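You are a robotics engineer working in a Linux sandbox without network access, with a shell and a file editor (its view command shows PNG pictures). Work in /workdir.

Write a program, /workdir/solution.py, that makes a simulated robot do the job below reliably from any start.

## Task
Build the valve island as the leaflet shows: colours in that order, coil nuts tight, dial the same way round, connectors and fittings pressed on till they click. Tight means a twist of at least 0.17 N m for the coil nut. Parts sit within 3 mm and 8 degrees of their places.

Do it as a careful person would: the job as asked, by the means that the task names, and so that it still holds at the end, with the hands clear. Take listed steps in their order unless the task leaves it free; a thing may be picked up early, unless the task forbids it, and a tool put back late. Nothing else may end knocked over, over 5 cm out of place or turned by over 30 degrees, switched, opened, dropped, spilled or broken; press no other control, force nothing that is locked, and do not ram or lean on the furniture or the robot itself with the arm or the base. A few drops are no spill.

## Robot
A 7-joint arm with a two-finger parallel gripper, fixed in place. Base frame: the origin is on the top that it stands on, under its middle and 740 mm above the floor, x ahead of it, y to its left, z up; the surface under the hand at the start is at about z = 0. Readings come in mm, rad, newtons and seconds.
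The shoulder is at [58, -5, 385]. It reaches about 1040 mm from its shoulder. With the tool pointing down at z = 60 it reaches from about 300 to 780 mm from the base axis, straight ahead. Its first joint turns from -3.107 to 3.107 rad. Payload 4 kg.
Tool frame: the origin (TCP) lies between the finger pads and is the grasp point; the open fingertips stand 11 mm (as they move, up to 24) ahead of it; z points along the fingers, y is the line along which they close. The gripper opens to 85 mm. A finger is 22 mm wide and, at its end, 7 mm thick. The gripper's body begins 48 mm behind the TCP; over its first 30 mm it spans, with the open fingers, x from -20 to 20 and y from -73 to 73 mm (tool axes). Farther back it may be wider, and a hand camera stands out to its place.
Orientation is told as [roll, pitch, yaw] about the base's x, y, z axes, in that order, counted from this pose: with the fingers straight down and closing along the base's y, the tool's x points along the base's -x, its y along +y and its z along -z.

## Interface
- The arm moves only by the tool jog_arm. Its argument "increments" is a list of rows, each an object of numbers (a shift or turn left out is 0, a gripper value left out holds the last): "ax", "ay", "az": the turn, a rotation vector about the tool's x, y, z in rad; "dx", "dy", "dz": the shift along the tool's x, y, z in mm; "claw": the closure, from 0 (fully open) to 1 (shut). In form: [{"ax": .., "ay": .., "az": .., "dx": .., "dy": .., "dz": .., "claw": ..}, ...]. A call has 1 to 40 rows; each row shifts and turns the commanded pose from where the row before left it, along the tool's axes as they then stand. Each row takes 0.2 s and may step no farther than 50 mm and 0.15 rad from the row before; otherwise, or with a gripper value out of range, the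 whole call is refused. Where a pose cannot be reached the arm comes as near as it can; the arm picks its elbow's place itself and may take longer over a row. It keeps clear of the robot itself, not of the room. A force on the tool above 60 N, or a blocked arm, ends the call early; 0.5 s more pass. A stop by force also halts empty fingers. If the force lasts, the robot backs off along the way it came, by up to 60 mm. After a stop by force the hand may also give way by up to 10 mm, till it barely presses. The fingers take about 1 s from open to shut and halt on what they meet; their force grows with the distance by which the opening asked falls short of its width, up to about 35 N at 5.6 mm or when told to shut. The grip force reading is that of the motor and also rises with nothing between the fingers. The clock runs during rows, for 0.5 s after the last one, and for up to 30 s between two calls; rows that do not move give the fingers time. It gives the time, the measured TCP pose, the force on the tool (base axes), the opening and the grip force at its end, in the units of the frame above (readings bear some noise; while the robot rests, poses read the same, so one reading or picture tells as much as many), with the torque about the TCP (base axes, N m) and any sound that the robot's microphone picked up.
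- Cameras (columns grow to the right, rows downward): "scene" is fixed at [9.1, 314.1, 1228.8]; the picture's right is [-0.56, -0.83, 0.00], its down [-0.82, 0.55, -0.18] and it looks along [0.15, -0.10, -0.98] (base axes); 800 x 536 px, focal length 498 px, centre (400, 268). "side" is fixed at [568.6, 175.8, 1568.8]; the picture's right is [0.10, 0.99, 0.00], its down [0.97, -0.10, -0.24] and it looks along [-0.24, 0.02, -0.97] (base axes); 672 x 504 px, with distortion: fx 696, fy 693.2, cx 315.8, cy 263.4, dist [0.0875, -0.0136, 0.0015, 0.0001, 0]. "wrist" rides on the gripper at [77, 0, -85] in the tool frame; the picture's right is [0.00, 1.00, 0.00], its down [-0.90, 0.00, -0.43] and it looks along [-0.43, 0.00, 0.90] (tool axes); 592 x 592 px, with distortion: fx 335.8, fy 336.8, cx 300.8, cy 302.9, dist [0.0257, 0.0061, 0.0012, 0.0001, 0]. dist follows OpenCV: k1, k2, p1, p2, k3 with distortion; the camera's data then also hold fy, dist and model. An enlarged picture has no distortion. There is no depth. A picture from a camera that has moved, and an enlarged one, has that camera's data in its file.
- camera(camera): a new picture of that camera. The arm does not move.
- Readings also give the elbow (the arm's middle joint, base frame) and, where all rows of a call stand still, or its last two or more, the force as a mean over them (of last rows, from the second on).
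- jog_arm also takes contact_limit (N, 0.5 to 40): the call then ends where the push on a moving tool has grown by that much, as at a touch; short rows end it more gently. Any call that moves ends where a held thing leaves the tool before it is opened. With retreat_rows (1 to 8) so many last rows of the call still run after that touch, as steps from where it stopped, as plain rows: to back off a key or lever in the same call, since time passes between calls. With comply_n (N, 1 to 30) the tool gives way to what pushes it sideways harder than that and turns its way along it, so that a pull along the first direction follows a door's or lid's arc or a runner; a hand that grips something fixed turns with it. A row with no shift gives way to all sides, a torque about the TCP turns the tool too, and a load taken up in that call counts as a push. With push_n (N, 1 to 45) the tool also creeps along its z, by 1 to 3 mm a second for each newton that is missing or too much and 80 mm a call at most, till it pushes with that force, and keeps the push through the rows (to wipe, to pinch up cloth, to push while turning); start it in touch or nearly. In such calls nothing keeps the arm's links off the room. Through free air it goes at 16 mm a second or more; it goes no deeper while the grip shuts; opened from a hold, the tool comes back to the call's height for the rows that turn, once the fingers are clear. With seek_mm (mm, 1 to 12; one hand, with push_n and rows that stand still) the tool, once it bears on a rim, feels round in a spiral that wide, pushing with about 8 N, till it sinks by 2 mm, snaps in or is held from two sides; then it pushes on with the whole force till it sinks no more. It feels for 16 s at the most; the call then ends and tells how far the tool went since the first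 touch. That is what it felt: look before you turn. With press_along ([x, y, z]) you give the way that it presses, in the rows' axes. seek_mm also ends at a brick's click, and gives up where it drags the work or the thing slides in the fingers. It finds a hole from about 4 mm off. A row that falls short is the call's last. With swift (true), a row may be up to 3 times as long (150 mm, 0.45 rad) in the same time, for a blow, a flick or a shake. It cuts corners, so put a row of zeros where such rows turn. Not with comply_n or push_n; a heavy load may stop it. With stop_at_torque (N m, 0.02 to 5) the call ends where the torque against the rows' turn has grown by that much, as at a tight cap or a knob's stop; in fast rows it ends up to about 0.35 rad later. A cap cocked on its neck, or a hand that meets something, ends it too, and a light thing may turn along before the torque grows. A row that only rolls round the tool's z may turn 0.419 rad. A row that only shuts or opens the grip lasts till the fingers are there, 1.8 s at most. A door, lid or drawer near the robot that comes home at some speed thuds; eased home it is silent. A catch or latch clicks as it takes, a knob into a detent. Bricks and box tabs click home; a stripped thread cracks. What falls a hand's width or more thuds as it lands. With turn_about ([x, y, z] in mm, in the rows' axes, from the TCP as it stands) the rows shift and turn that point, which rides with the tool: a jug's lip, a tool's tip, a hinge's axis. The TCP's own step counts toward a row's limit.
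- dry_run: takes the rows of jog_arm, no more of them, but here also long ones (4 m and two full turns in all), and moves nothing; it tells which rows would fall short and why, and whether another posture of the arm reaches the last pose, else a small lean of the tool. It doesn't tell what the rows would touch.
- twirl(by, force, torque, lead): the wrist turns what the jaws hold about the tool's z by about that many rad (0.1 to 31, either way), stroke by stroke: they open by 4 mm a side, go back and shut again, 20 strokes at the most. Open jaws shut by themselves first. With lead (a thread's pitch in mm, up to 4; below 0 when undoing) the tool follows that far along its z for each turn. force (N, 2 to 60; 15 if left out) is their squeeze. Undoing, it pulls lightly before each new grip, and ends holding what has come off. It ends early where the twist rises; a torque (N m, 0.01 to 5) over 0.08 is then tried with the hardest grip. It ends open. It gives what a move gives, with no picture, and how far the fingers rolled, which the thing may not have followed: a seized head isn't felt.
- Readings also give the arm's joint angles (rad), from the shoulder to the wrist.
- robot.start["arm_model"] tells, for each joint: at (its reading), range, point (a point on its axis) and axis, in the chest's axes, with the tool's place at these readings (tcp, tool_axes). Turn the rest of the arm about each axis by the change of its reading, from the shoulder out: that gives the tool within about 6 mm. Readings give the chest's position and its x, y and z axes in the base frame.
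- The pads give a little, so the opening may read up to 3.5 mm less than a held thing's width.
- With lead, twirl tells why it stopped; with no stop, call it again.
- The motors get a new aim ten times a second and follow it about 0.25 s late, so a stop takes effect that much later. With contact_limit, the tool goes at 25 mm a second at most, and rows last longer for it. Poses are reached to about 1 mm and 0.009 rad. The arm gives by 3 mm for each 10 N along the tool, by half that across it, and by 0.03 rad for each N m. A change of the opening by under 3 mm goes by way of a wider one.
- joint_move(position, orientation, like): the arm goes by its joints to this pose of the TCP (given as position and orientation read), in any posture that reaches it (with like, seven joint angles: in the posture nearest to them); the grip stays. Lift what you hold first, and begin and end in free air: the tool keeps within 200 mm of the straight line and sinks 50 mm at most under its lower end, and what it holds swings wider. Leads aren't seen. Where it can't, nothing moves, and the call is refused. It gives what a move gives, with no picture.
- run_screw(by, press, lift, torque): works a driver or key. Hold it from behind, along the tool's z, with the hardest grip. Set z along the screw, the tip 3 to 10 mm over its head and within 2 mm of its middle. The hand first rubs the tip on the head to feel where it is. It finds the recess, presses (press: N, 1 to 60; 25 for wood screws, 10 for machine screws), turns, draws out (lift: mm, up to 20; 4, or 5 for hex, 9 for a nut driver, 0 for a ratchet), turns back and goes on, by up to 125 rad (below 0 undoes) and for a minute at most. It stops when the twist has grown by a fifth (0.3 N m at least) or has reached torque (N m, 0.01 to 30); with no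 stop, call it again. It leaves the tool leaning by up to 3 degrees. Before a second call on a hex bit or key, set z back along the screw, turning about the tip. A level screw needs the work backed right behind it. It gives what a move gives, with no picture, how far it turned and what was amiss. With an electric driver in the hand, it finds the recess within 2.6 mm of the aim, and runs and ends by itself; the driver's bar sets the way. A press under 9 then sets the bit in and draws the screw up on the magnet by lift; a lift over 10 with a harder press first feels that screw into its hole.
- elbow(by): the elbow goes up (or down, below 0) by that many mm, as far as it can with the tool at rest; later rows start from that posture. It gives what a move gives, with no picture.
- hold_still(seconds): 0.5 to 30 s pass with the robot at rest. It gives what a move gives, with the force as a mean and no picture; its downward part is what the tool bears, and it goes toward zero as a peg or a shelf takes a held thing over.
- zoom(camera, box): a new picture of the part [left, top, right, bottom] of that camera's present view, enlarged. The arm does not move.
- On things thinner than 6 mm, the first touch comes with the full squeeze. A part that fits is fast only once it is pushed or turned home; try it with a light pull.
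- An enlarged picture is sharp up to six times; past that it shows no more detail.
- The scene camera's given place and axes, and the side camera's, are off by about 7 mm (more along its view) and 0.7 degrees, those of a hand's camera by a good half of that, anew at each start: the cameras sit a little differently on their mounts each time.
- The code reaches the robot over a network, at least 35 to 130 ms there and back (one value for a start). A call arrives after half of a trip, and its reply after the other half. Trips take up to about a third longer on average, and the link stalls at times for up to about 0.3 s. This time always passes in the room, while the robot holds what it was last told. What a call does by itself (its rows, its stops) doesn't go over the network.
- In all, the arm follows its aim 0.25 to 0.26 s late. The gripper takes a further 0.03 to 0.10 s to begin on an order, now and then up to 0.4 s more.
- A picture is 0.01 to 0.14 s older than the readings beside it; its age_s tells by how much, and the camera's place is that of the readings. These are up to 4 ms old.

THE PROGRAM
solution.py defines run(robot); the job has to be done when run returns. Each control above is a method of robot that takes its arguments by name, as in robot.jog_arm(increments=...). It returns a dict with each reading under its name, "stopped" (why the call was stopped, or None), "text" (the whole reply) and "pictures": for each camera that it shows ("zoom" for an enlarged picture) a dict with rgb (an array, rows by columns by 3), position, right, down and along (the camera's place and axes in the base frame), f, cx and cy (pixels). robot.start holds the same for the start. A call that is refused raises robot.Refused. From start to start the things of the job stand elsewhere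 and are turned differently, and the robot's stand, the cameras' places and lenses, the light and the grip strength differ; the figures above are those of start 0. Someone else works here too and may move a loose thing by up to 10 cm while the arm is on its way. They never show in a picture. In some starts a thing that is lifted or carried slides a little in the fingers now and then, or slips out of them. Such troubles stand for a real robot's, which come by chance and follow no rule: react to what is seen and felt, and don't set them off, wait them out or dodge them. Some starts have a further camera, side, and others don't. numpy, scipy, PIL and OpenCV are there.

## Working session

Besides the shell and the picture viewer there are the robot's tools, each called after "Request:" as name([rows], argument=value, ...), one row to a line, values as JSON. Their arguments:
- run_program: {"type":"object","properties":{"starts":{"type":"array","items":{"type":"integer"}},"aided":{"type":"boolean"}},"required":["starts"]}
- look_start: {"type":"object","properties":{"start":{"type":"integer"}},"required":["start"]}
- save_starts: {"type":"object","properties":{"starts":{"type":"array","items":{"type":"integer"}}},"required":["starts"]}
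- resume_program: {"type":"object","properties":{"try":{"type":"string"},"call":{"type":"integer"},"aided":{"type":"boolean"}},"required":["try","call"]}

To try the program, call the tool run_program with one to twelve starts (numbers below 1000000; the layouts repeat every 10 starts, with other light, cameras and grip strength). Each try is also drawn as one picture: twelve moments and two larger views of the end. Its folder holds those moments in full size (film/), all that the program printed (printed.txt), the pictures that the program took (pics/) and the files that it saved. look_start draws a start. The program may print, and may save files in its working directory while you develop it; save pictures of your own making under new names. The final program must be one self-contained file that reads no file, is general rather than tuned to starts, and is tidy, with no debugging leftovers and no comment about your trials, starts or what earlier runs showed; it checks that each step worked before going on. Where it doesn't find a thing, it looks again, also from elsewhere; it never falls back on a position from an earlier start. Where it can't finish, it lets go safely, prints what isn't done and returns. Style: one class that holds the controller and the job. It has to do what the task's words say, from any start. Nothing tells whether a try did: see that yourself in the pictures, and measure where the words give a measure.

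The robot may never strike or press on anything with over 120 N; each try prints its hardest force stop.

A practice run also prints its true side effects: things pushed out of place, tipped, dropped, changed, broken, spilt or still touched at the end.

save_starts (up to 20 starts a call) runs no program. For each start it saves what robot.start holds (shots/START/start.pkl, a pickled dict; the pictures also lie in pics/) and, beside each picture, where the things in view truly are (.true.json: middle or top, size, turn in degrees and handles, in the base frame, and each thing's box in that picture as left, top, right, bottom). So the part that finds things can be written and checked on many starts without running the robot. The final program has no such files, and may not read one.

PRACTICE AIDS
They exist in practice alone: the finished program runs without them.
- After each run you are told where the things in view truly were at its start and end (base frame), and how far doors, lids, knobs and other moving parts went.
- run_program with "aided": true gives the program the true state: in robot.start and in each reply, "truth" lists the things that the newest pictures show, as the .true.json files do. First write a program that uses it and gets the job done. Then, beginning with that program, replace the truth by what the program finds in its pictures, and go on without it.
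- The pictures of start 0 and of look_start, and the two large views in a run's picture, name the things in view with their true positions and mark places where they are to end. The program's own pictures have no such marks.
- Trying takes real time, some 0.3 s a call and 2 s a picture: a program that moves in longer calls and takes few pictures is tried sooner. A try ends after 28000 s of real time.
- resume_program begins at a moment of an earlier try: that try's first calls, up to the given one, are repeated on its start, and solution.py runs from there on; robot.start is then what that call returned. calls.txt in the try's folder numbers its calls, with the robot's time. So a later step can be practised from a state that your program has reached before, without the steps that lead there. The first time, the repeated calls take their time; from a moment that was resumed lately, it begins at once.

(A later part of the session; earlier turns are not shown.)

View /workdir/runs/015_start0/film.png

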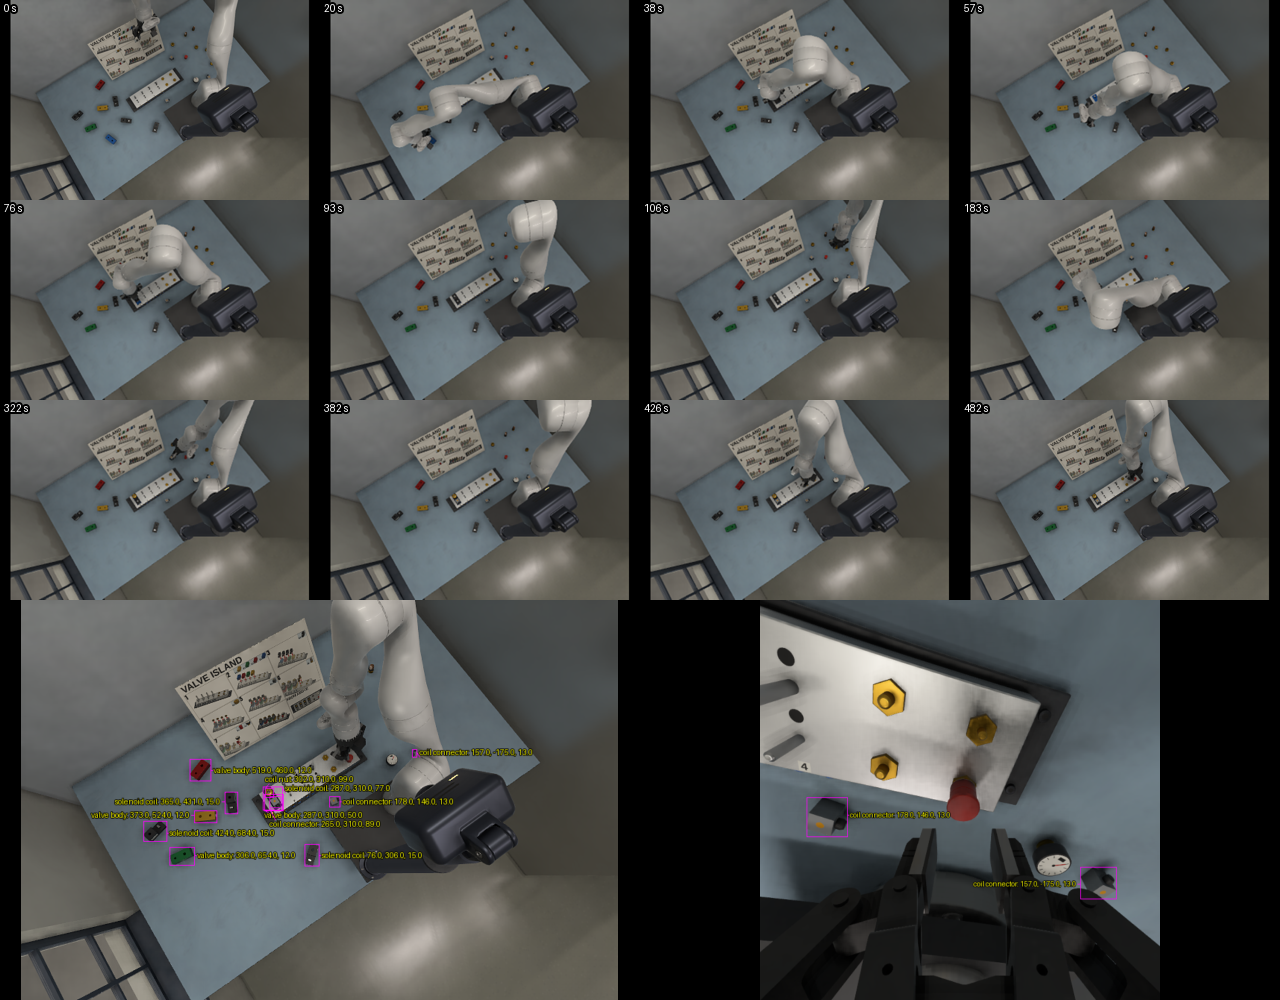

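```bash
cd /workdir; wc -l dev/*.py; cat dev/mk.sh; cat dev/p1.py
```

```text
   48 dev/ba.py
   17 dev/ba2.py
   21 dev/ba3.py
   54 dev/base0.py
   74 dev/base1.py
   23 dev/cal0.py
   10 dev/chroma.py
  240 dev/core.py
   25 dev/e1.py
   25 dev/e2.py
   30 dev/e3.py
   28 dev/feat.py
   17 dev/grip.py
   48 dev/harness.py
   44 dev/k0.py
   19 dev/kin.py
   14 dev/mont.py
   18 dev/off.py
   23 dev/ortho.py
  328 dev/p1.py
  235 dev/p2.py
  207 dev/p3.py
   41 dev/pfit.py
   20 dev/stand.py
   13 dev/tri.py
    7 dev/truth.py
 1629 total
#!/bin/bash
cd /workdir; cat dev/p1.py dev/p2.py dev/p3.py dev/harness.py "$@" > solution.py; python3 -m py_compile solution.py
"""Builds the valve island that the leaflet shows, guided by the wrist camera and by touch.

Lengths are in mm, angles in rad, poses are 4 x 4 matrices. A part's frame has its origin at the
foot of the hole or socket it is mounted by, z up and x toward the back of the island.
"""
from functools import lru_cache
from itertools import product
from types import SimpleNamespace as Rec

import cv2
import numpy as np
from numpy import pi
from numpy.linalg import inv, norm
from scipy.optimize import least_squares
from scipy.spatial.transform import Rotation


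# ---------------------------------------------------------------- geometry

def shift(x=0.0, y=0.0, z=0.0):
    pose = np.eye(4)
    pose[:3, 3] = x, y, z
    return pose


def turn(x=0.0, y=0.0, z=0.0):
    pose = np.eye(4)
    pose[:3, :3] = cv2.Rodrigues(np.array([x, y, z], float))[0]
    return pose


def frame(x_axis, y_axis, z_axis, origin):
    return np.vstack([np.column_stack([x_axis, y_axis, z_axis, origin]), [0, 0, 0, 1]])


def flat(x, y, yaw, z=0.0):
    return shift(x, y, z) @ turn(z=yaw)


def nudge(step):
    return shift(*step[:3]) @ turn(*step[3:])


def carry(pose, points):
    return np.asarray(points, float) @ pose[:3, :3].T + pose[:3, 3]


def rotvec(pose):
    return Rotation.from_matrix(pose[:3, :3]).as_rotvec()


def yaw_of(pose):
    return np.arctan2(pose[1, 0], pose[0, 0])


def tilt_of(pose):
    return np.arccos(np.clip(pose[2, 2], -1, 1))


def apart(a, b):
    """Distance and angle between two poses."""
    return norm(a[:3, 3] - b[:3, 3]), norm(rotvec(inv(a) @ b))


def wrap(angle):
    return (angle + pi) % (2 * pi) - pi


def box(x, y, z, pose=np.eye(4)):
    """A box given by its extents along the axes of a pose."""
    low, high = np.sort([x, y, z], axis=1).T
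    middle = pose @ shift(*(low + high) / 2)
    half = (high - low) / 2
    corners = carry(middle, half * np.array(list(product((-1, 1), repeat=3))))
    return Rec(round=False, frame=middle, back=inv(middle), half=half, corners=corners)


def drum(radius, z, top_radius=None, pose=np.eye(4)):
    """A cylinder or blunt cone round the z axis of a pose."""
    radii = np.array([radius, top_radius or radius], float)
    solid = box((-radii.max(), radii.max()), (-radii.max(), radii.max()), z, pose)
    solid.round, solid.radii = True, radii
    solid.corners = np.vstack([circle(r, h, pose, 20)[0] for r, h in zip(radii, z)])
    return solid


def moved(solid, pose):
    middle = pose @ solid.frame
    return Rec(**{**vars(solid), "frame": middle, "back": inv(middle), "corners": carry(pose, solid.corners)})


def distance(solid, points):
    """Signed distance of points from a solid."""
    local = carry(solid.back, points)
    over = np.abs(local) - solid.half
    if solid.round:
        radius = np.interp(local[..., 2], [-solid.half[2], solid.half[2]], solid.radii)
        over = np.stack([np.hypot(local[..., 0], local[..., 1]) - radius, over[..., 2]], -1)
    return norm(np.maximum(over, 0), axis=-1) + np.minimum(over.max(-1), 0)


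def skin(solid, spacing):
    """Points spread over a solid's surface."""
    axes = [np.linspace(-h, h, int(2 * h / spacing) + 2) for h in solid.half]
    grid = np.stack(np.meshgrid(*axes), -1).reshape(-1, 3)
    grid = grid[np.isclose(np.abs(grid), solid.half).any(1)]
    if solid.round:
        grid[:, :2] /= np.maximum(norm(grid[:, :2], axis=1, keepdims=True) / solid.half[0], 1)
    return carry(solid.frame, grid)


def hides(solid, points, eye):
    """Which points lie behind a solid as seen from the eye."""
    normals, limits = np.vstack([np.eye(3), -np.eye(3)]), np.tile(solid.half, 2)
    if solid.round:
        angles = np.arange(32) * pi / 16
        slope = (solid.radii[0] - solid.radii[1]) / (2 * solid.half[2])
        normals = np.vstack([normals, np.c_[np.cos(angles), np.sin(angles), np.full(32, slope)]])
        limits = np.r_[limits, np.full(32, solid.radii.mean())]
    start = carry(solid.back, points)
    room = limits - 0.15 - start @ normals.T
    rate = (carry(solid.back, eye) - start) @ normals.T
    cut = room / np.where(np.abs(rate) < 1e-9, 1e-9, rate)
    enter = np.where(rate < -1e-9, cut, 0).max(1)
    return enter < np.where(rate >= -1e-9, cut, 1).min(1)


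def circle(radius, z, pose=np.eye(4), count=None):
    """Points and tangents along a circle."""
    angles = np.linspace(0, 2 * pi, count or max(20, int(4 * radius)), endpoint=False)
    cos, sin, one = np.cos(angles), np.sin(angles), np.ones_like(angles)
    return carry(pose, np.c_[radius * cos, radius * sin, z * one]), np.c_[-sin, cos, 0 * one] @ pose[:3, :3].T


def segment(a, b, spacing=1.6):
    """Points and tangents along a straight edge."""
    a, b = np.array(a, float), np.array(b, float)
    count = max(3, int(norm(b - a) / spacing))
    steps = (np.arange(count)[:, None] + 1) / (count + 1)
    return a + steps * (b - a), np.tile((b - a) / norm(b - a), (count, 1))


def edges_of(solid, eye):
    """A solid's edges and, if it is round, its outline as seen from the eye."""
    if not solid.round:
        return [segment(solid.corners[i], solid.corners[i | bit])
                for i in range(8) for bit in (1, 2, 4) if not i & bit]
    heights = -solid.half[2], solid.half[2]
    found = [circle(r, h, solid.frame) for r, h in zip(solid.radii, heights)]
    x, y, z = carry(solid.back, eye)
    radius = solid.radii.mean() + (solid.radii[1] - solid.radii[0]) * z / (2 * solid.half[2])
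    if np.hypot(x, y) > 1.3 * abs(radius):
        for side in (-1, 1):
            angle = np.arctan2(y, x) + side * np.arccos(radius / np.hypot(x, y))
            ends = [(r * np.cos(angle), r * np.sin(angle), h) for r, h in zip(solid.radii, heights)]
            found.append(segment(*carry(solid.frame, ends)))
    return found


# ---------------------------------------------------------------- the robot

DOWN = turn(y=pi)                       # fingers down, closing along y
SHOULDER = np.array([60.0, 0.0, 385.0])
HAND_LENGTH, UPPER_ARM, FOREARM = 309.5, 420.8, 314.3
WRIST_REACH = 243.0, 725.0              # least and greatest distance of the wrist from the shoulder
FULLY_OPEN = 85.0
STAND = [box((-90, 122), (-131, 218), (68, 101)), drum(120, (0, 14)),
         drum(52, (100, 430), pose=shift(60)), drum(50, (100, 1200), pose=shift(-58, 173))]


def fingertip(gap):
    """How far the fingertips stand ahead of the TCP at an opening."""
    return np.interp(gap, [0, 17, 25, 35, 43, 54, 65, 75, 85],
                     [24.0, 24.2, 23.9, 23.2, 22.2, 20.4, 17.9, 14.8, 10.9])


def fingers(gap):
    """Boxes round both fingers and the palm, in the tool frame."""
    tip, inner, elbow = fingertip(gap), gap / 2, 63 + 0.15 * gap
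    pieces = [(11, inner, inner + 7.3, tip - 38, tip), (8, inner + 7, inner + 14, tip - 46, tip - 6.5),
              (19.5, inner - 1, inner + 15, tip - 58, tip - 39), (14, inner + 14, inner + 34, tip - 58, tip - 46),
              (19.5, inner - 4, (inner + 40 + elbow) / 2, tip - 72, tip - 58),
              (19.5, 0.3 * inner, elbow, -84, tip - 72)]
    return [box((-wide, wide), (side * y0, side * y1), (z0, z1))
            for side in (-1, 1) for wide, y0, y1, z0, z1 in pieces] + [box((-20, 20), (-25, 25), (-75, -48))]


HAND_BODY = [box((-20, 20), (-72, 72), (-100, -84)), drum(43, (-145, -98)), box((-55, -30), (-13, 13), (-125, -85)),
             box((58, 99), (-14, 14), (-120, -83)), box((0, 78), (-46, 46), (-190, -135)), drum(48, (-350, -145))]


@lru_cache(None)
def hand_points(gap, fine=True):
    """Points over the whole hand at an opening, in the tool frame."""
    spacing = 4 if fine else 14
    return np.vstack([skin(solid, spacing) for solid in fingers(gap)]
                     + [skin(solid, spacing + norm(solid.half) / 7) for solid in HAND_BODY])


def clearance(points, solids, enough=30):
    """The least distance of points from solids, up to what is enough."""
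    low, high = points.min(0), points.max(0)
    for solid in solids:
        own_low, own_high = solid.corners.min(0) - max(enough, 0), solid.corners.max(0) + max(enough, 0)
        if (own_low < high).all() and (own_high > low).all():
            near = points[((points > own_low) & (points < own_high)).all(1)]
            enough = min(enough, distance(solid, near).min(initial=enough))
    return enough


def straight(start, goal, step):
    """Tool poses in small steps along a straight line."""
    count = int(max(np.divide(apart(start, goal), (step, 0.13)))) + 1
    way, spin = goal[:3, 3] - start[:3, 3], rotvec(inv(start) @ goal)
    return [shift(*way * part) @ start @ turn(*spin * part) for part in np.arange(1, count + 1) / count]


def arm_of(start):
    """The arm's joints and its tool, in the base frame."""
    model, chest = start["arm_model"], frame(*start["chest axes"], start["chest position"])
    axes = np.array(model["axis"]) @ chest[:3, :3].T
    return Rec(at=np.array(model["at"]), range=np.array(model["range"]), points=carry(chest, model["point"]),
               axes=axes / norm(axes, axis=1, keepdims=True), tool=chest @ frame(*model["tool_axes"], model["tcp"]))


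def tool_at(arm, joints):
    """The tool's pose at joint angles, and how it moves with each of them."""
    chain, axes, points = np.eye(4), [], []
    for axis, point, angle in zip(arm.axes, arm.points, joints - arm.at):
        axes.append(chain[:3, :3] @ axis)
        points.append(carry(chain, point))
        link = turn(*axis * angle)
        link[:3, 3] = point - link[:3, :3] @ point
        chain = chain @ link
    tool = chain @ arm.tool
    return tool, np.c_[np.cross(axes, tool[:3, 3] - points), axes].T


def upright_posture(pose):
    """Rough joint angles for a tool pose with the elbow straight up, or None if the wrist cannot be there."""
    x, y, z = pose[:3, 3] - HAND_LENGTH * pose[:3, 2] - SHOULDER
    span, bearing = np.sqrt(x * x + y * y + z * z), np.arctan2(y, x)
    if not WRIST_REACH[0] < span < WRIST_REACH[1] or abs(bearing) > 2.3:
        return None
    elbow = np.arccos((span ** 2 - UPPER_ARM ** 2 - FOREARM ** 2) / (2 * UPPER_ARM * FOREARM))
    shoulder = np.arccos(z / span) - np.arcsin(FOREARM * np.sin(elbow) / span)
    local = turn(z=-bearing) @ pose
    pitch = pi - np.arctan2(local[0, 2], -local[2, 2])
    twist = np.arctan2(local[1, 0] + local[0, 1], local[0, 0] - local[1, 1])
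    return np.array([bearing, shoulder, 0, elbow, 0, pitch - shoulder - elbow, twist])


def posture_for(arm, pose, near=None):
    """The joint angles that reach a tool pose and lie nearest to the given ones or the upright posture, or None."""
    wanted = upright_posture(pose)
    if wanted is None or wanted[1] < 0.08:
        return None
    wanted = wanted if near is None else near
    joints, weights = wanted.copy(), np.array([1, 1, 1, 300, 300, 300])
    leaning = np.diag([0.3, 0.1, 0.6, 0.1, 0.5, 0.1, 0.2 + 2 * max(abs(wanted[6]) - 2.2, 0)])
    for _ in range(25):
        tool, slopes = tool_at(arm, joints)
        miss = np.r_[pose[:3, 3] - tool[:3, 3], rotvec(pose @ inv(tool))] * weights
        step = np.linalg.lstsq(np.vstack([slopes * weights[:, None], 2 * leaning, 0.7 * np.eye(7)]),
                               np.r_[miss, 2 * leaning @ (wanted - joints), np.zeros(7)], rcond=None)[0]
        joints += step * min(1, 0.3 / (np.abs(step).max() + 1e-9))
        if np.abs(step).max() < 2e-3:
            break
    room = np.minimum(joints - arm.range[:, 0], arm.range[:, 1] - joints)
    needed = [0.3, 0.2, 1.4, 0.002, 1.2, 0.05, 0.08] if near is None else 0
    return joints if norm(miss) < 1 and (room > needed).all() else None


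# ---------------------------------------------------------------- the parts and the island

def outline(x, y, z, pose=np.eye(4)):
    """The edges of a printed rectangle."""
    corners = carry(pose, [(x[0], y[0], z), (x[1], y[0], z), (x[1], y[1], z), (x[0], y[1], z)])
    return [segment(a, b, 0.8) for a, b in zip(corners, np.roll(corners, 1, 0))]


FORWARD = turn(y=-pi / 2)               # z toward the front of the island
ENDWAYS, ANY_WAY = (pi, 0.0), tuple(np.arange(24) * pi / 12)

# solids and marks: what the camera sees of it; width: between the fingers; tips: x and z of the
# fingertips on it; grips: the ways round it can be held; alike: turns that leave it the same.
PARTS = {
    "body": Rec(solids=[box((-46.9, 18.8), (-14.85, 14.85), (0, 24)), drum(4.5, (47, 49.2), pose=shift(z=12.2) @ FORWARD)],
                marks=[circle(4.5, 24, count=40), circle(3.5, 24, shift(-32), 30)],
                width=30, tips=[(-14, 8), (-22, 10), (-22, 14)], grips=ENDWAYS, alike=(0,)),
    "coil": Rec(solids=[box((-17, 16.9), (-13.8, 13.8), (0, 29.9)), box((-47, -17), (-13.7, 13.7), (0, 13.7)),
                        box((-35.7, -30.5), (-5, 5), (13.7, 22.6))],
                marks=[circle(4.4, 29.9, count=40)],
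                width=28, tips=[(-5, 10), (-2, 16)], grips=ENDWAYS, alike=(0,)),
    "nut": Rec(solids=[drum(11.45, (0, 14))], marks=[circle(4.3, 14, count=40)],
               width=24, tips=[(0, 2.5), (0, 5), (0, 8)], grips=(pi,), alike=ANY_WAY),
    "connector": Rec(solids=[box((-10.9, 10.9), (-10.9, 10.9), (0, 26)), drum(5.9, (10.9, 19), 4.3, shift(z=17) @ FORWARD)],
                     marks=[circle(3.4, 26)],
                     width=22, tips=[(0, 7), (0, 12)], grips=ENDWAYS, alike=(0,)),
    "silencer": Rec(solids=[drum(9.4, (0, 12.2)), drum(9.1, (12.2, 32.3), 7.6)], marks=[],
                    width=19, tips=[(0, 3), (0, 7), (0, 16)], grips=(pi,), alike=ANY_WAY),
    "cap": Rec(solids=[drum(9.9, (0, 20)), drum(11.3, (20, 23.6))], marks=[],
               width=22.5, tips=[(0, 8), (0, 13)], grips=(pi,), alike=ANY_WAY),
    "gauge": Rec(solids=[drum(10.6, (0, 13.9)), drum(18.9, (13.9, 29.4))],
                 marks=[circle(17.1, 29.4), *outline((-13.6, -9.6), (-4, 4), 29.4),
                        *outline((2, 12.4), (-0.6, 0.6), 29.4, turn(z=0.75 * pi))],
                 width=38, tips=[(0, 13), (0, 17)], grips=ANY_WAY, alike=(0,)),
}
for _part in PARTS.values():
    _part.points = np.vstack([skin(solid, 5) for solid in _part.solids])
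    _part.middle = (_part.points.min(0) + _part.points.max(0)) / 2
    _part.radius = norm(_part.points - _part.middle, axis=1).max()
COLOURS = "red", "green", "blue", "yellow"

# The island's frame lies on the table, under the stud of station 1.
DECK, STUD_TOP, SHOULDER_TOP = 38.0, 101.0, 41.6
STATIONS = [0.0, -54.0, -108.0, -162.0]
PORTS = np.array([(x, y, DECK + 0.3) for y in STATIONS for x in (15, -17)])
NIPPLES = np.array([(x, y, SHOULDER_TOP) for x, y in ((10, -218), (-38, -218), (-40, -278), (6, -278))])
MANIFOLD = [box((-66, 38), (-340, 60), (0, 9)), box((-59, 31), (-310, 30), (0, DECK)), box((-70, -59), (-182, 20), (10, 30))]
MANIFOLD += [drum(4, (DECK, STUD_TOP), pose=shift(y=y)) for y in STATIONS]
MANIFOLD += [drum(3, (DECK, 68), pose=shift(-32, y)) for y in STATIONS]
MANIFOLD += [drum(radius, (DECK, top), pose=shift(x, y)) for x, y, _ in NIPPLES for radius, top in ((10.5, SHOULDER_TOP), (5, 52))]


def hold_of(part, tip, way, lean):
    """The tool's pose in a part's frame, leaning about the line along which the fingers close."""
    return shift(tip[0], 0, tip[1]) @ turn(z=way) @ turn(y=lean) @ DOWN @ shift(z=-fingertip(part.width))
```

```bash
cd /workdir; cat dev/p2.py
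```

```text
# ---------------------------------------------------------------- pictures

def lens_of(picture):
    return np.array([[picture["f"], 0, picture["cx"]], [0, picture.get("fy", picture["f"]), picture["cy"]], [0, 0, 1]])


def view_of(picture, tool, mount):
    """A picture without distortion, with the camera's place."""
    rgb, lens, pose = np.ascontiguousarray(picture["rgb"]), lens_of(picture), tool @ mount
    if "dist" in picture:
        distortion = np.array(picture["dist"], float)
        lens = cv2.getOptimalNewCameraMatrix(lens, distortion, rgb.shape[1::-1], 0)[0]
        rgb = cv2.undistort(rgb, lens_of(picture), distortion, None, lens)
    tone = np.log(cv2.GaussianBlur(rgb.astype(np.float32), (0, 0), 0.8) + 6)
    return Rec(tone=tone, size=np.array(rgb.shape[1::-1]), focal=np.diag(lens)[:2], centre=lens[:2, 2],
               tool=tool, pose=pose, back=inv(pose), eye=pose[:3, 3])


def project(view, points):
    local = carry(view.back, points)
    return local[..., :2] / np.maximum(local[..., 2:], 1) * view.focal + view.centre


def sight(view, pixels, plane):
    """Where the rays through pixels meet the xy plane of a pose, in that pose's axes."""
    camera = inv(plane) @ view.pose
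    across = (np.asarray(pixels, float) - view.centre) / view.focal
    rays = across @ camera[:3, :2].T + camera[:3, 2]
    return camera[:3, 3] + rays * camera[2, 3] / np.maximum(-rays[..., 2:], 1e-3)


def framed(view, pixels, border=4):
    return ((pixels >= border) & (pixels < view.size - border)).all(-1)


def sample(image, pixels):
    """An image's values at a grid of pixels."""
    pixels = pixels.astype(np.float32)
    return cv2.remap(image, pixels[..., 0], pixels[..., 1], cv2.INTER_LINEAR, borderMode=cv2.BORDER_REPLICATE)


def hue(tone):
    """Warmth, greenness and lightness. Shade alters only the last."""
    red, green, blue = np.moveaxis(tone, -1, 0)
    return np.stack([red - blue, green - (red + blue) / 2, (red + green + blue) / 3], -1)


def hidden(solids, points, eye):
    covered = np.zeros(len(points), bool)
    rays = points - eye
    for solid in solids:
        middle = solid.frame[:3, 3] - eye
        along = np.clip(rays @ middle / (rays ** 2).sum(1), 0, 1)
        near = norm(rays * along[:, None] - middle, axis=1) < norm(solid.half)
        covered[near] |= hides(solid, points[near], eye)
    return covered


def grown(solid, by):
    return Rec(**{**vars(solid), "half": solid.half + by, "radii": getattr(solid, "radii", 0) + by})


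def open_table(view, screens):
    """The pixels whose rays reach the table's level near the robot without meeting a screen."""
    grid = np.stack(np.meshgrid(*[np.arange(1.5, size, 4) for size in view.size]), -1)
    points = sight(view, grid.reshape(-1, 2), shift(z=1)) + [0, 0, 1]
    free = (norm(points - SHOULDER, axis=1) < 1050) & (points[:, 0] > -150)
    free &= norm(points[:, :2] - view.eye[:2], axis=1) < 1.3 * view.eye[2]
    free &= ~hidden([grown(solid, 4) for solid in screens], points, view.eye)
    free = free.reshape(grid.shape[:2]).astype(np.uint8)
    return cv2.resize(free, tuple(view.size), interpolation=cv2.INTER_NEAREST).astype(bool)


def patches(mask, least):
    """Each connected patch of a mask as an array of pixels."""
    count, labels, stats, _ = cv2.connectedComponentsWithStats(mask.astype(np.uint8))
    for label in range(1, count):
        left, top, width, height, area = stats[label]
        if area >= least:
            yield np.argwhere(labels[top:top + height, left:left + width] == label)[:, ::-1] + [left, top]


def black_dots(view, plane):
    """Middles, in pixels, of the whole black dots of a port's size on a plane."""
    light = view.tone.mean(-1)
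    size = int(14 * view.focal[0] / (view.eye[2] - plane[2, 3])) | 1
    depth = cv2.morphologyEx(np.exp(light), cv2.MORPH_CLOSE, np.ones((size, size), np.uint8)) / np.exp(light)
    found = []
    for pixels in patches(depth > 1.7, 12):
        spots = sight(view, pixels, plane)[:, :2]
        radii = 2 * np.sqrt(np.maximum(np.linalg.eigvalsh(np.cov(spots.T)), 0))
        slack = 0.15 + 0.7 * view.eye[2] / view.focal[0]
        if framed(view, pixels).all() and np.ptp(radii) < slack and abs(radii.mean() - 4) < 0.3 + slack:
            found.append(project(view, carry(plane, np.r_[spots.mean(0), 0])))
    return np.reshape(found, (-1, 2))


def align(model, seen):
    """The flat pose that best carries model points onto seen ones."""
    a, b = [p[:, 0] + 1j * p[:, 1] for p in (model, seen)]
    spin = np.exp(1j * np.angle(np.vdot(a - a.mean(), b - b.mean())))
    origin = b.mean() - spin * a.mean()
    return flat(origin.real, origin.imag, np.angle(spin))


def find_manifold(view):
    """The island's frame, from the pattern of brass nipples and black ports, or None."""
    colour = hue(view.tone)
    colour -= np.median(colour, (0, 1))
    brass = [sight(view, p.mean(0), shift(z=SHOULDER_TOP))
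             for p in patches((colour[..., 0] > 0.6) & (colour[..., 1] > 0.08), 60)]
    dots = sight(view, black_dots(view, shift(z=DECK)), shift(z=DECK))
    best, most = None, 7
    for nipple, dot, own_nipple, own_dot in product(brass, dots, NIPPLES[2:], PORTS[:6]):
        if abs(norm(nipple - dot) - norm((own_nipple - own_dot)[:2])) > 6:
            continue
        pose = align(np.array([own_nipple, own_dot]), np.array([nipple, dot]))
        pairs = [(own, seen) for group, found in ((NIPPLES, brass), (PORTS, dots))
                 for own, seen in product(group, found) if norm((carry(pose, own) - seen)[:2]) < 6]
        if len(pairs) > most:
            best, most = align(*np.swapaxes(pairs, 0, 1)), len(pairs)
    return best


# Warmth, greenness and lightness beside the table's, share of warm pixels, and area in mm^2.
LOOKS = {
    ("body", "red"): (1.49, -0.65, -0.8, 0.8, 2700), ("body", "green"): (-0.18, 0.72, -0.75, 0, 2600),
    ("body", "blue"): (-1.04, 0.06, -0.45, 0, 2600), ("body", "yellow"): (1.42, 0.36, -0.15, 0.8, 2700),
    ("coil", None): (0.21, -0.03, -0.88, 0, 1950), ("nut", None): (1.14, 0.26, -0.4, 0.7, 660),
    ("connector", None): (0.17, -0.02, -0.05, 0.06, 600), ("silencer", None): (0.52, 0, -0.72, 0.4, 520),
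    ("cap", None): (0.98, -0.4, -0.5, 0.7, 720), ("gauge", None): (0.24, -0.01, 0.33, 0, 1220),
}


def beside_table(view, free):
    """A view's colours less the table's, and the pixels that stand out from it."""
    colour = hue(view.tone)
    colour -= np.median(colour[free], 0)
    differs = (colour[..., 0] > 0.09) | (colour[..., 0] < -0.25) | (colour[..., 1] > 0.15)
    differs = cv2.morphologyEx(differs.astype(np.uint8), cv2.MORPH_OPEN, np.ones((2, 2), np.uint8))
    return colour, cv2.morphologyEx(differs, cv2.MORPH_CLOSE, np.ones((3, 3), np.uint8)).astype(bool)


def find_things(view, colour, differs, free):
    """The things that stand out from the table, each with the part it most resembles."""
    inside = cv2.erode(free.astype(np.uint8), np.ones((3, 3), np.uint8), borderValue=0)
    found = []
    for pixels in patches(differs & free, 30):
        columns, rows = pixels.T
        outline = sight(view, cv2.convexHull(pixels)[:, 0], shift(z=14))[:, :2].astype(np.float32)
        (x, y), size, degrees = cv2.minAreaRect(outline)
        area, whole = cv2.contourArea(outline), inside[rows, columns].all()
        if area < 200 or min(size) < 10 or max(size) > 130:
            continue
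        shades = colour[rows, columns]
        look = np.r_[np.median(shades, 0), np.mean(shades[:, 0] > 0.6)]
        unlike = {name: np.hypot(norm((look - own[:4]) / [0.25, 0.13, 0.35, 0.2]),
                                 np.log(area / own[4]) / (0.3 if whole or area > own[4] else 0.9))
                  for name, own in LOOKS.items()}
        name = min(unlike, key=unlike.get)
        if whole or unlike[name] < 2:
            spot = np.array([x, y, 14])
            hull = box((-size[0] / 2, size[0] / 2), (-size[1] / 2, size[1] / 2), (0, 34), flat(x, y, np.radians(degrees)))
            blur = norm(spot - view.eye) ** 3 / view.eye[2] ** 2 * (1 if whole else 3)
            found.append(Rec(name=name, unlike=unlike, spot=spot, solids=[hull], blur=blur, pose=None))
    return found


def shown_edges(part, pose, view, screens):
    """Points and tangents on those edges of a part that a view can show, in the part's frame."""
    eye = carry(inv(pose), view.eye)
    pieces = [edge for solid in part.solids for edge in edges_of(solid, eye)] + part.marks
    points, tangents = map(np.vstack, zip(*pieces))
    placed = carry(pose, points)
    shown = framed(view, project(view, placed)) & ~hidden(part.solids, points, eye) & ~hidden(screens, placed, view.eye)
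    return points[shown], tangents[shown]


def match_edges(view, points, tangents, reach):
    """For each edge point: how far to its side the picture's edge lies, how strong that is, and which way it faces."""
    rays = points - view.eye
    sideways = np.cross(rays, tangents)
    square = norm(sideways, axis=1) / norm(rays, axis=1)
    sideways /= np.maximum(norm(sideways, axis=1, keepdims=True), 1e-9)
    pitch = max(0.15, 0.7 * norm(rays, axis=1).mean() / view.focal[0])
    steps = pitch * np.arange(-int(reach / pitch) - 3, int(reach / pitch) + 4)
    grid = points[:, None] + steps[:, None] * sideways[:, None]
    profile = sum(sample(view.tone, project(view, grid + slide * tangents[:, None])) for slide in (-0.5, 0, 0.5)) / 3
    change = norm(profile[:, 2:] - profile[:, :-2], axis=-1)
    before, at, after = change[:, :-2], change[:, 1:-1], change[:, 2:]
    strength = np.where((at >= before) & (at > after), at ** 2 / (at ** 2 + 0.07 ** 2), 0)
    best = np.arange(len(points)), (strength * at ** 0.25 * np.exp(-(steps[2:-2] / reach) ** 2)).argmax(1)
    fine = 0.5 * (before - after)[best] / np.minimum((before - 2 * at + after)[best], -1e-6)
    return steps[2:-2][best[1]] + pitch * np.clip(fine, -1, 1), strength[best] * (square > 0.25), sideways


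def fit_edges(part, pose, views, pivot, spread, screens=(), reaches=(4, 3, 2, 1.2, 0.8)):
    """Moves a part about a pivot, within a spread, onto its edges in the views. Gives its pose and the share that match."""
    spread, total, share = np.array(spread, float), np.zeros(6), 0.0
    for reach in reaches:
        slopes, misses, weights = [], [], []
        for view in views:
            points, tangents = shown_edges(part, pose, view, screens)
            if len(points) < 12:
                continue
            points = carry(pose, points)
            miss, weight, sideways = match_edges(view, points, tangents @ pose[:3, :3].T, reach)
            sideways = sideways @ pivot[:3, :3]
            slopes.append(np.c_[sideways, np.cross(carry(inv(pivot), points), sideways)] * spread)
            misses.append(miss)
            weights.append(weight)
        if not slopes:
            return pose, 0.0
        slope, miss, weight = map(np.concatenate, (slopes, misses, weights))
        step = np.zeros(6)
        for _ in range(6):
            trust = weight / (1 + ((miss - slope @ step) / (0.3 * reach)) ** 2)
            step = np.linalg.solve(slope.T * trust @ slope + np.eye(6), slope.T @ (trust * miss) - total)
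        total += step
        pose = pivot @ nudge(step * spread) @ inv(pivot) @ pose
        share = np.mean(weight * np.exp(-((miss - slope @ step) / 0.5) ** 2))
    return pose, share


def locate(part, spot, view, screens):
    """The pose of a part that stands near a spot on the table, and the share of its edges that match."""
    def refined(pose, reaches):
        return fit_edges(part, pose, [view], shift(*carry(pose, part.middle)), (5, 5, 0, 0, 0, 0.3 * (len(part.alike) == 1)), screens, reaches)

    ways = ANY_WAY if len(part.alike) == 1 else (0,)
    tries = [refined(flat(*spot[:2], way) @ shift(-part.middle[0]), (6, 4, 2)) for way in ways]
    tries.sort(key=lambda found: -found[1])
    return max((refined(pose, (3, 2, 1.2, 0.8)) for pose, _ in tries[:6]), key=lambda found: found[1])
```

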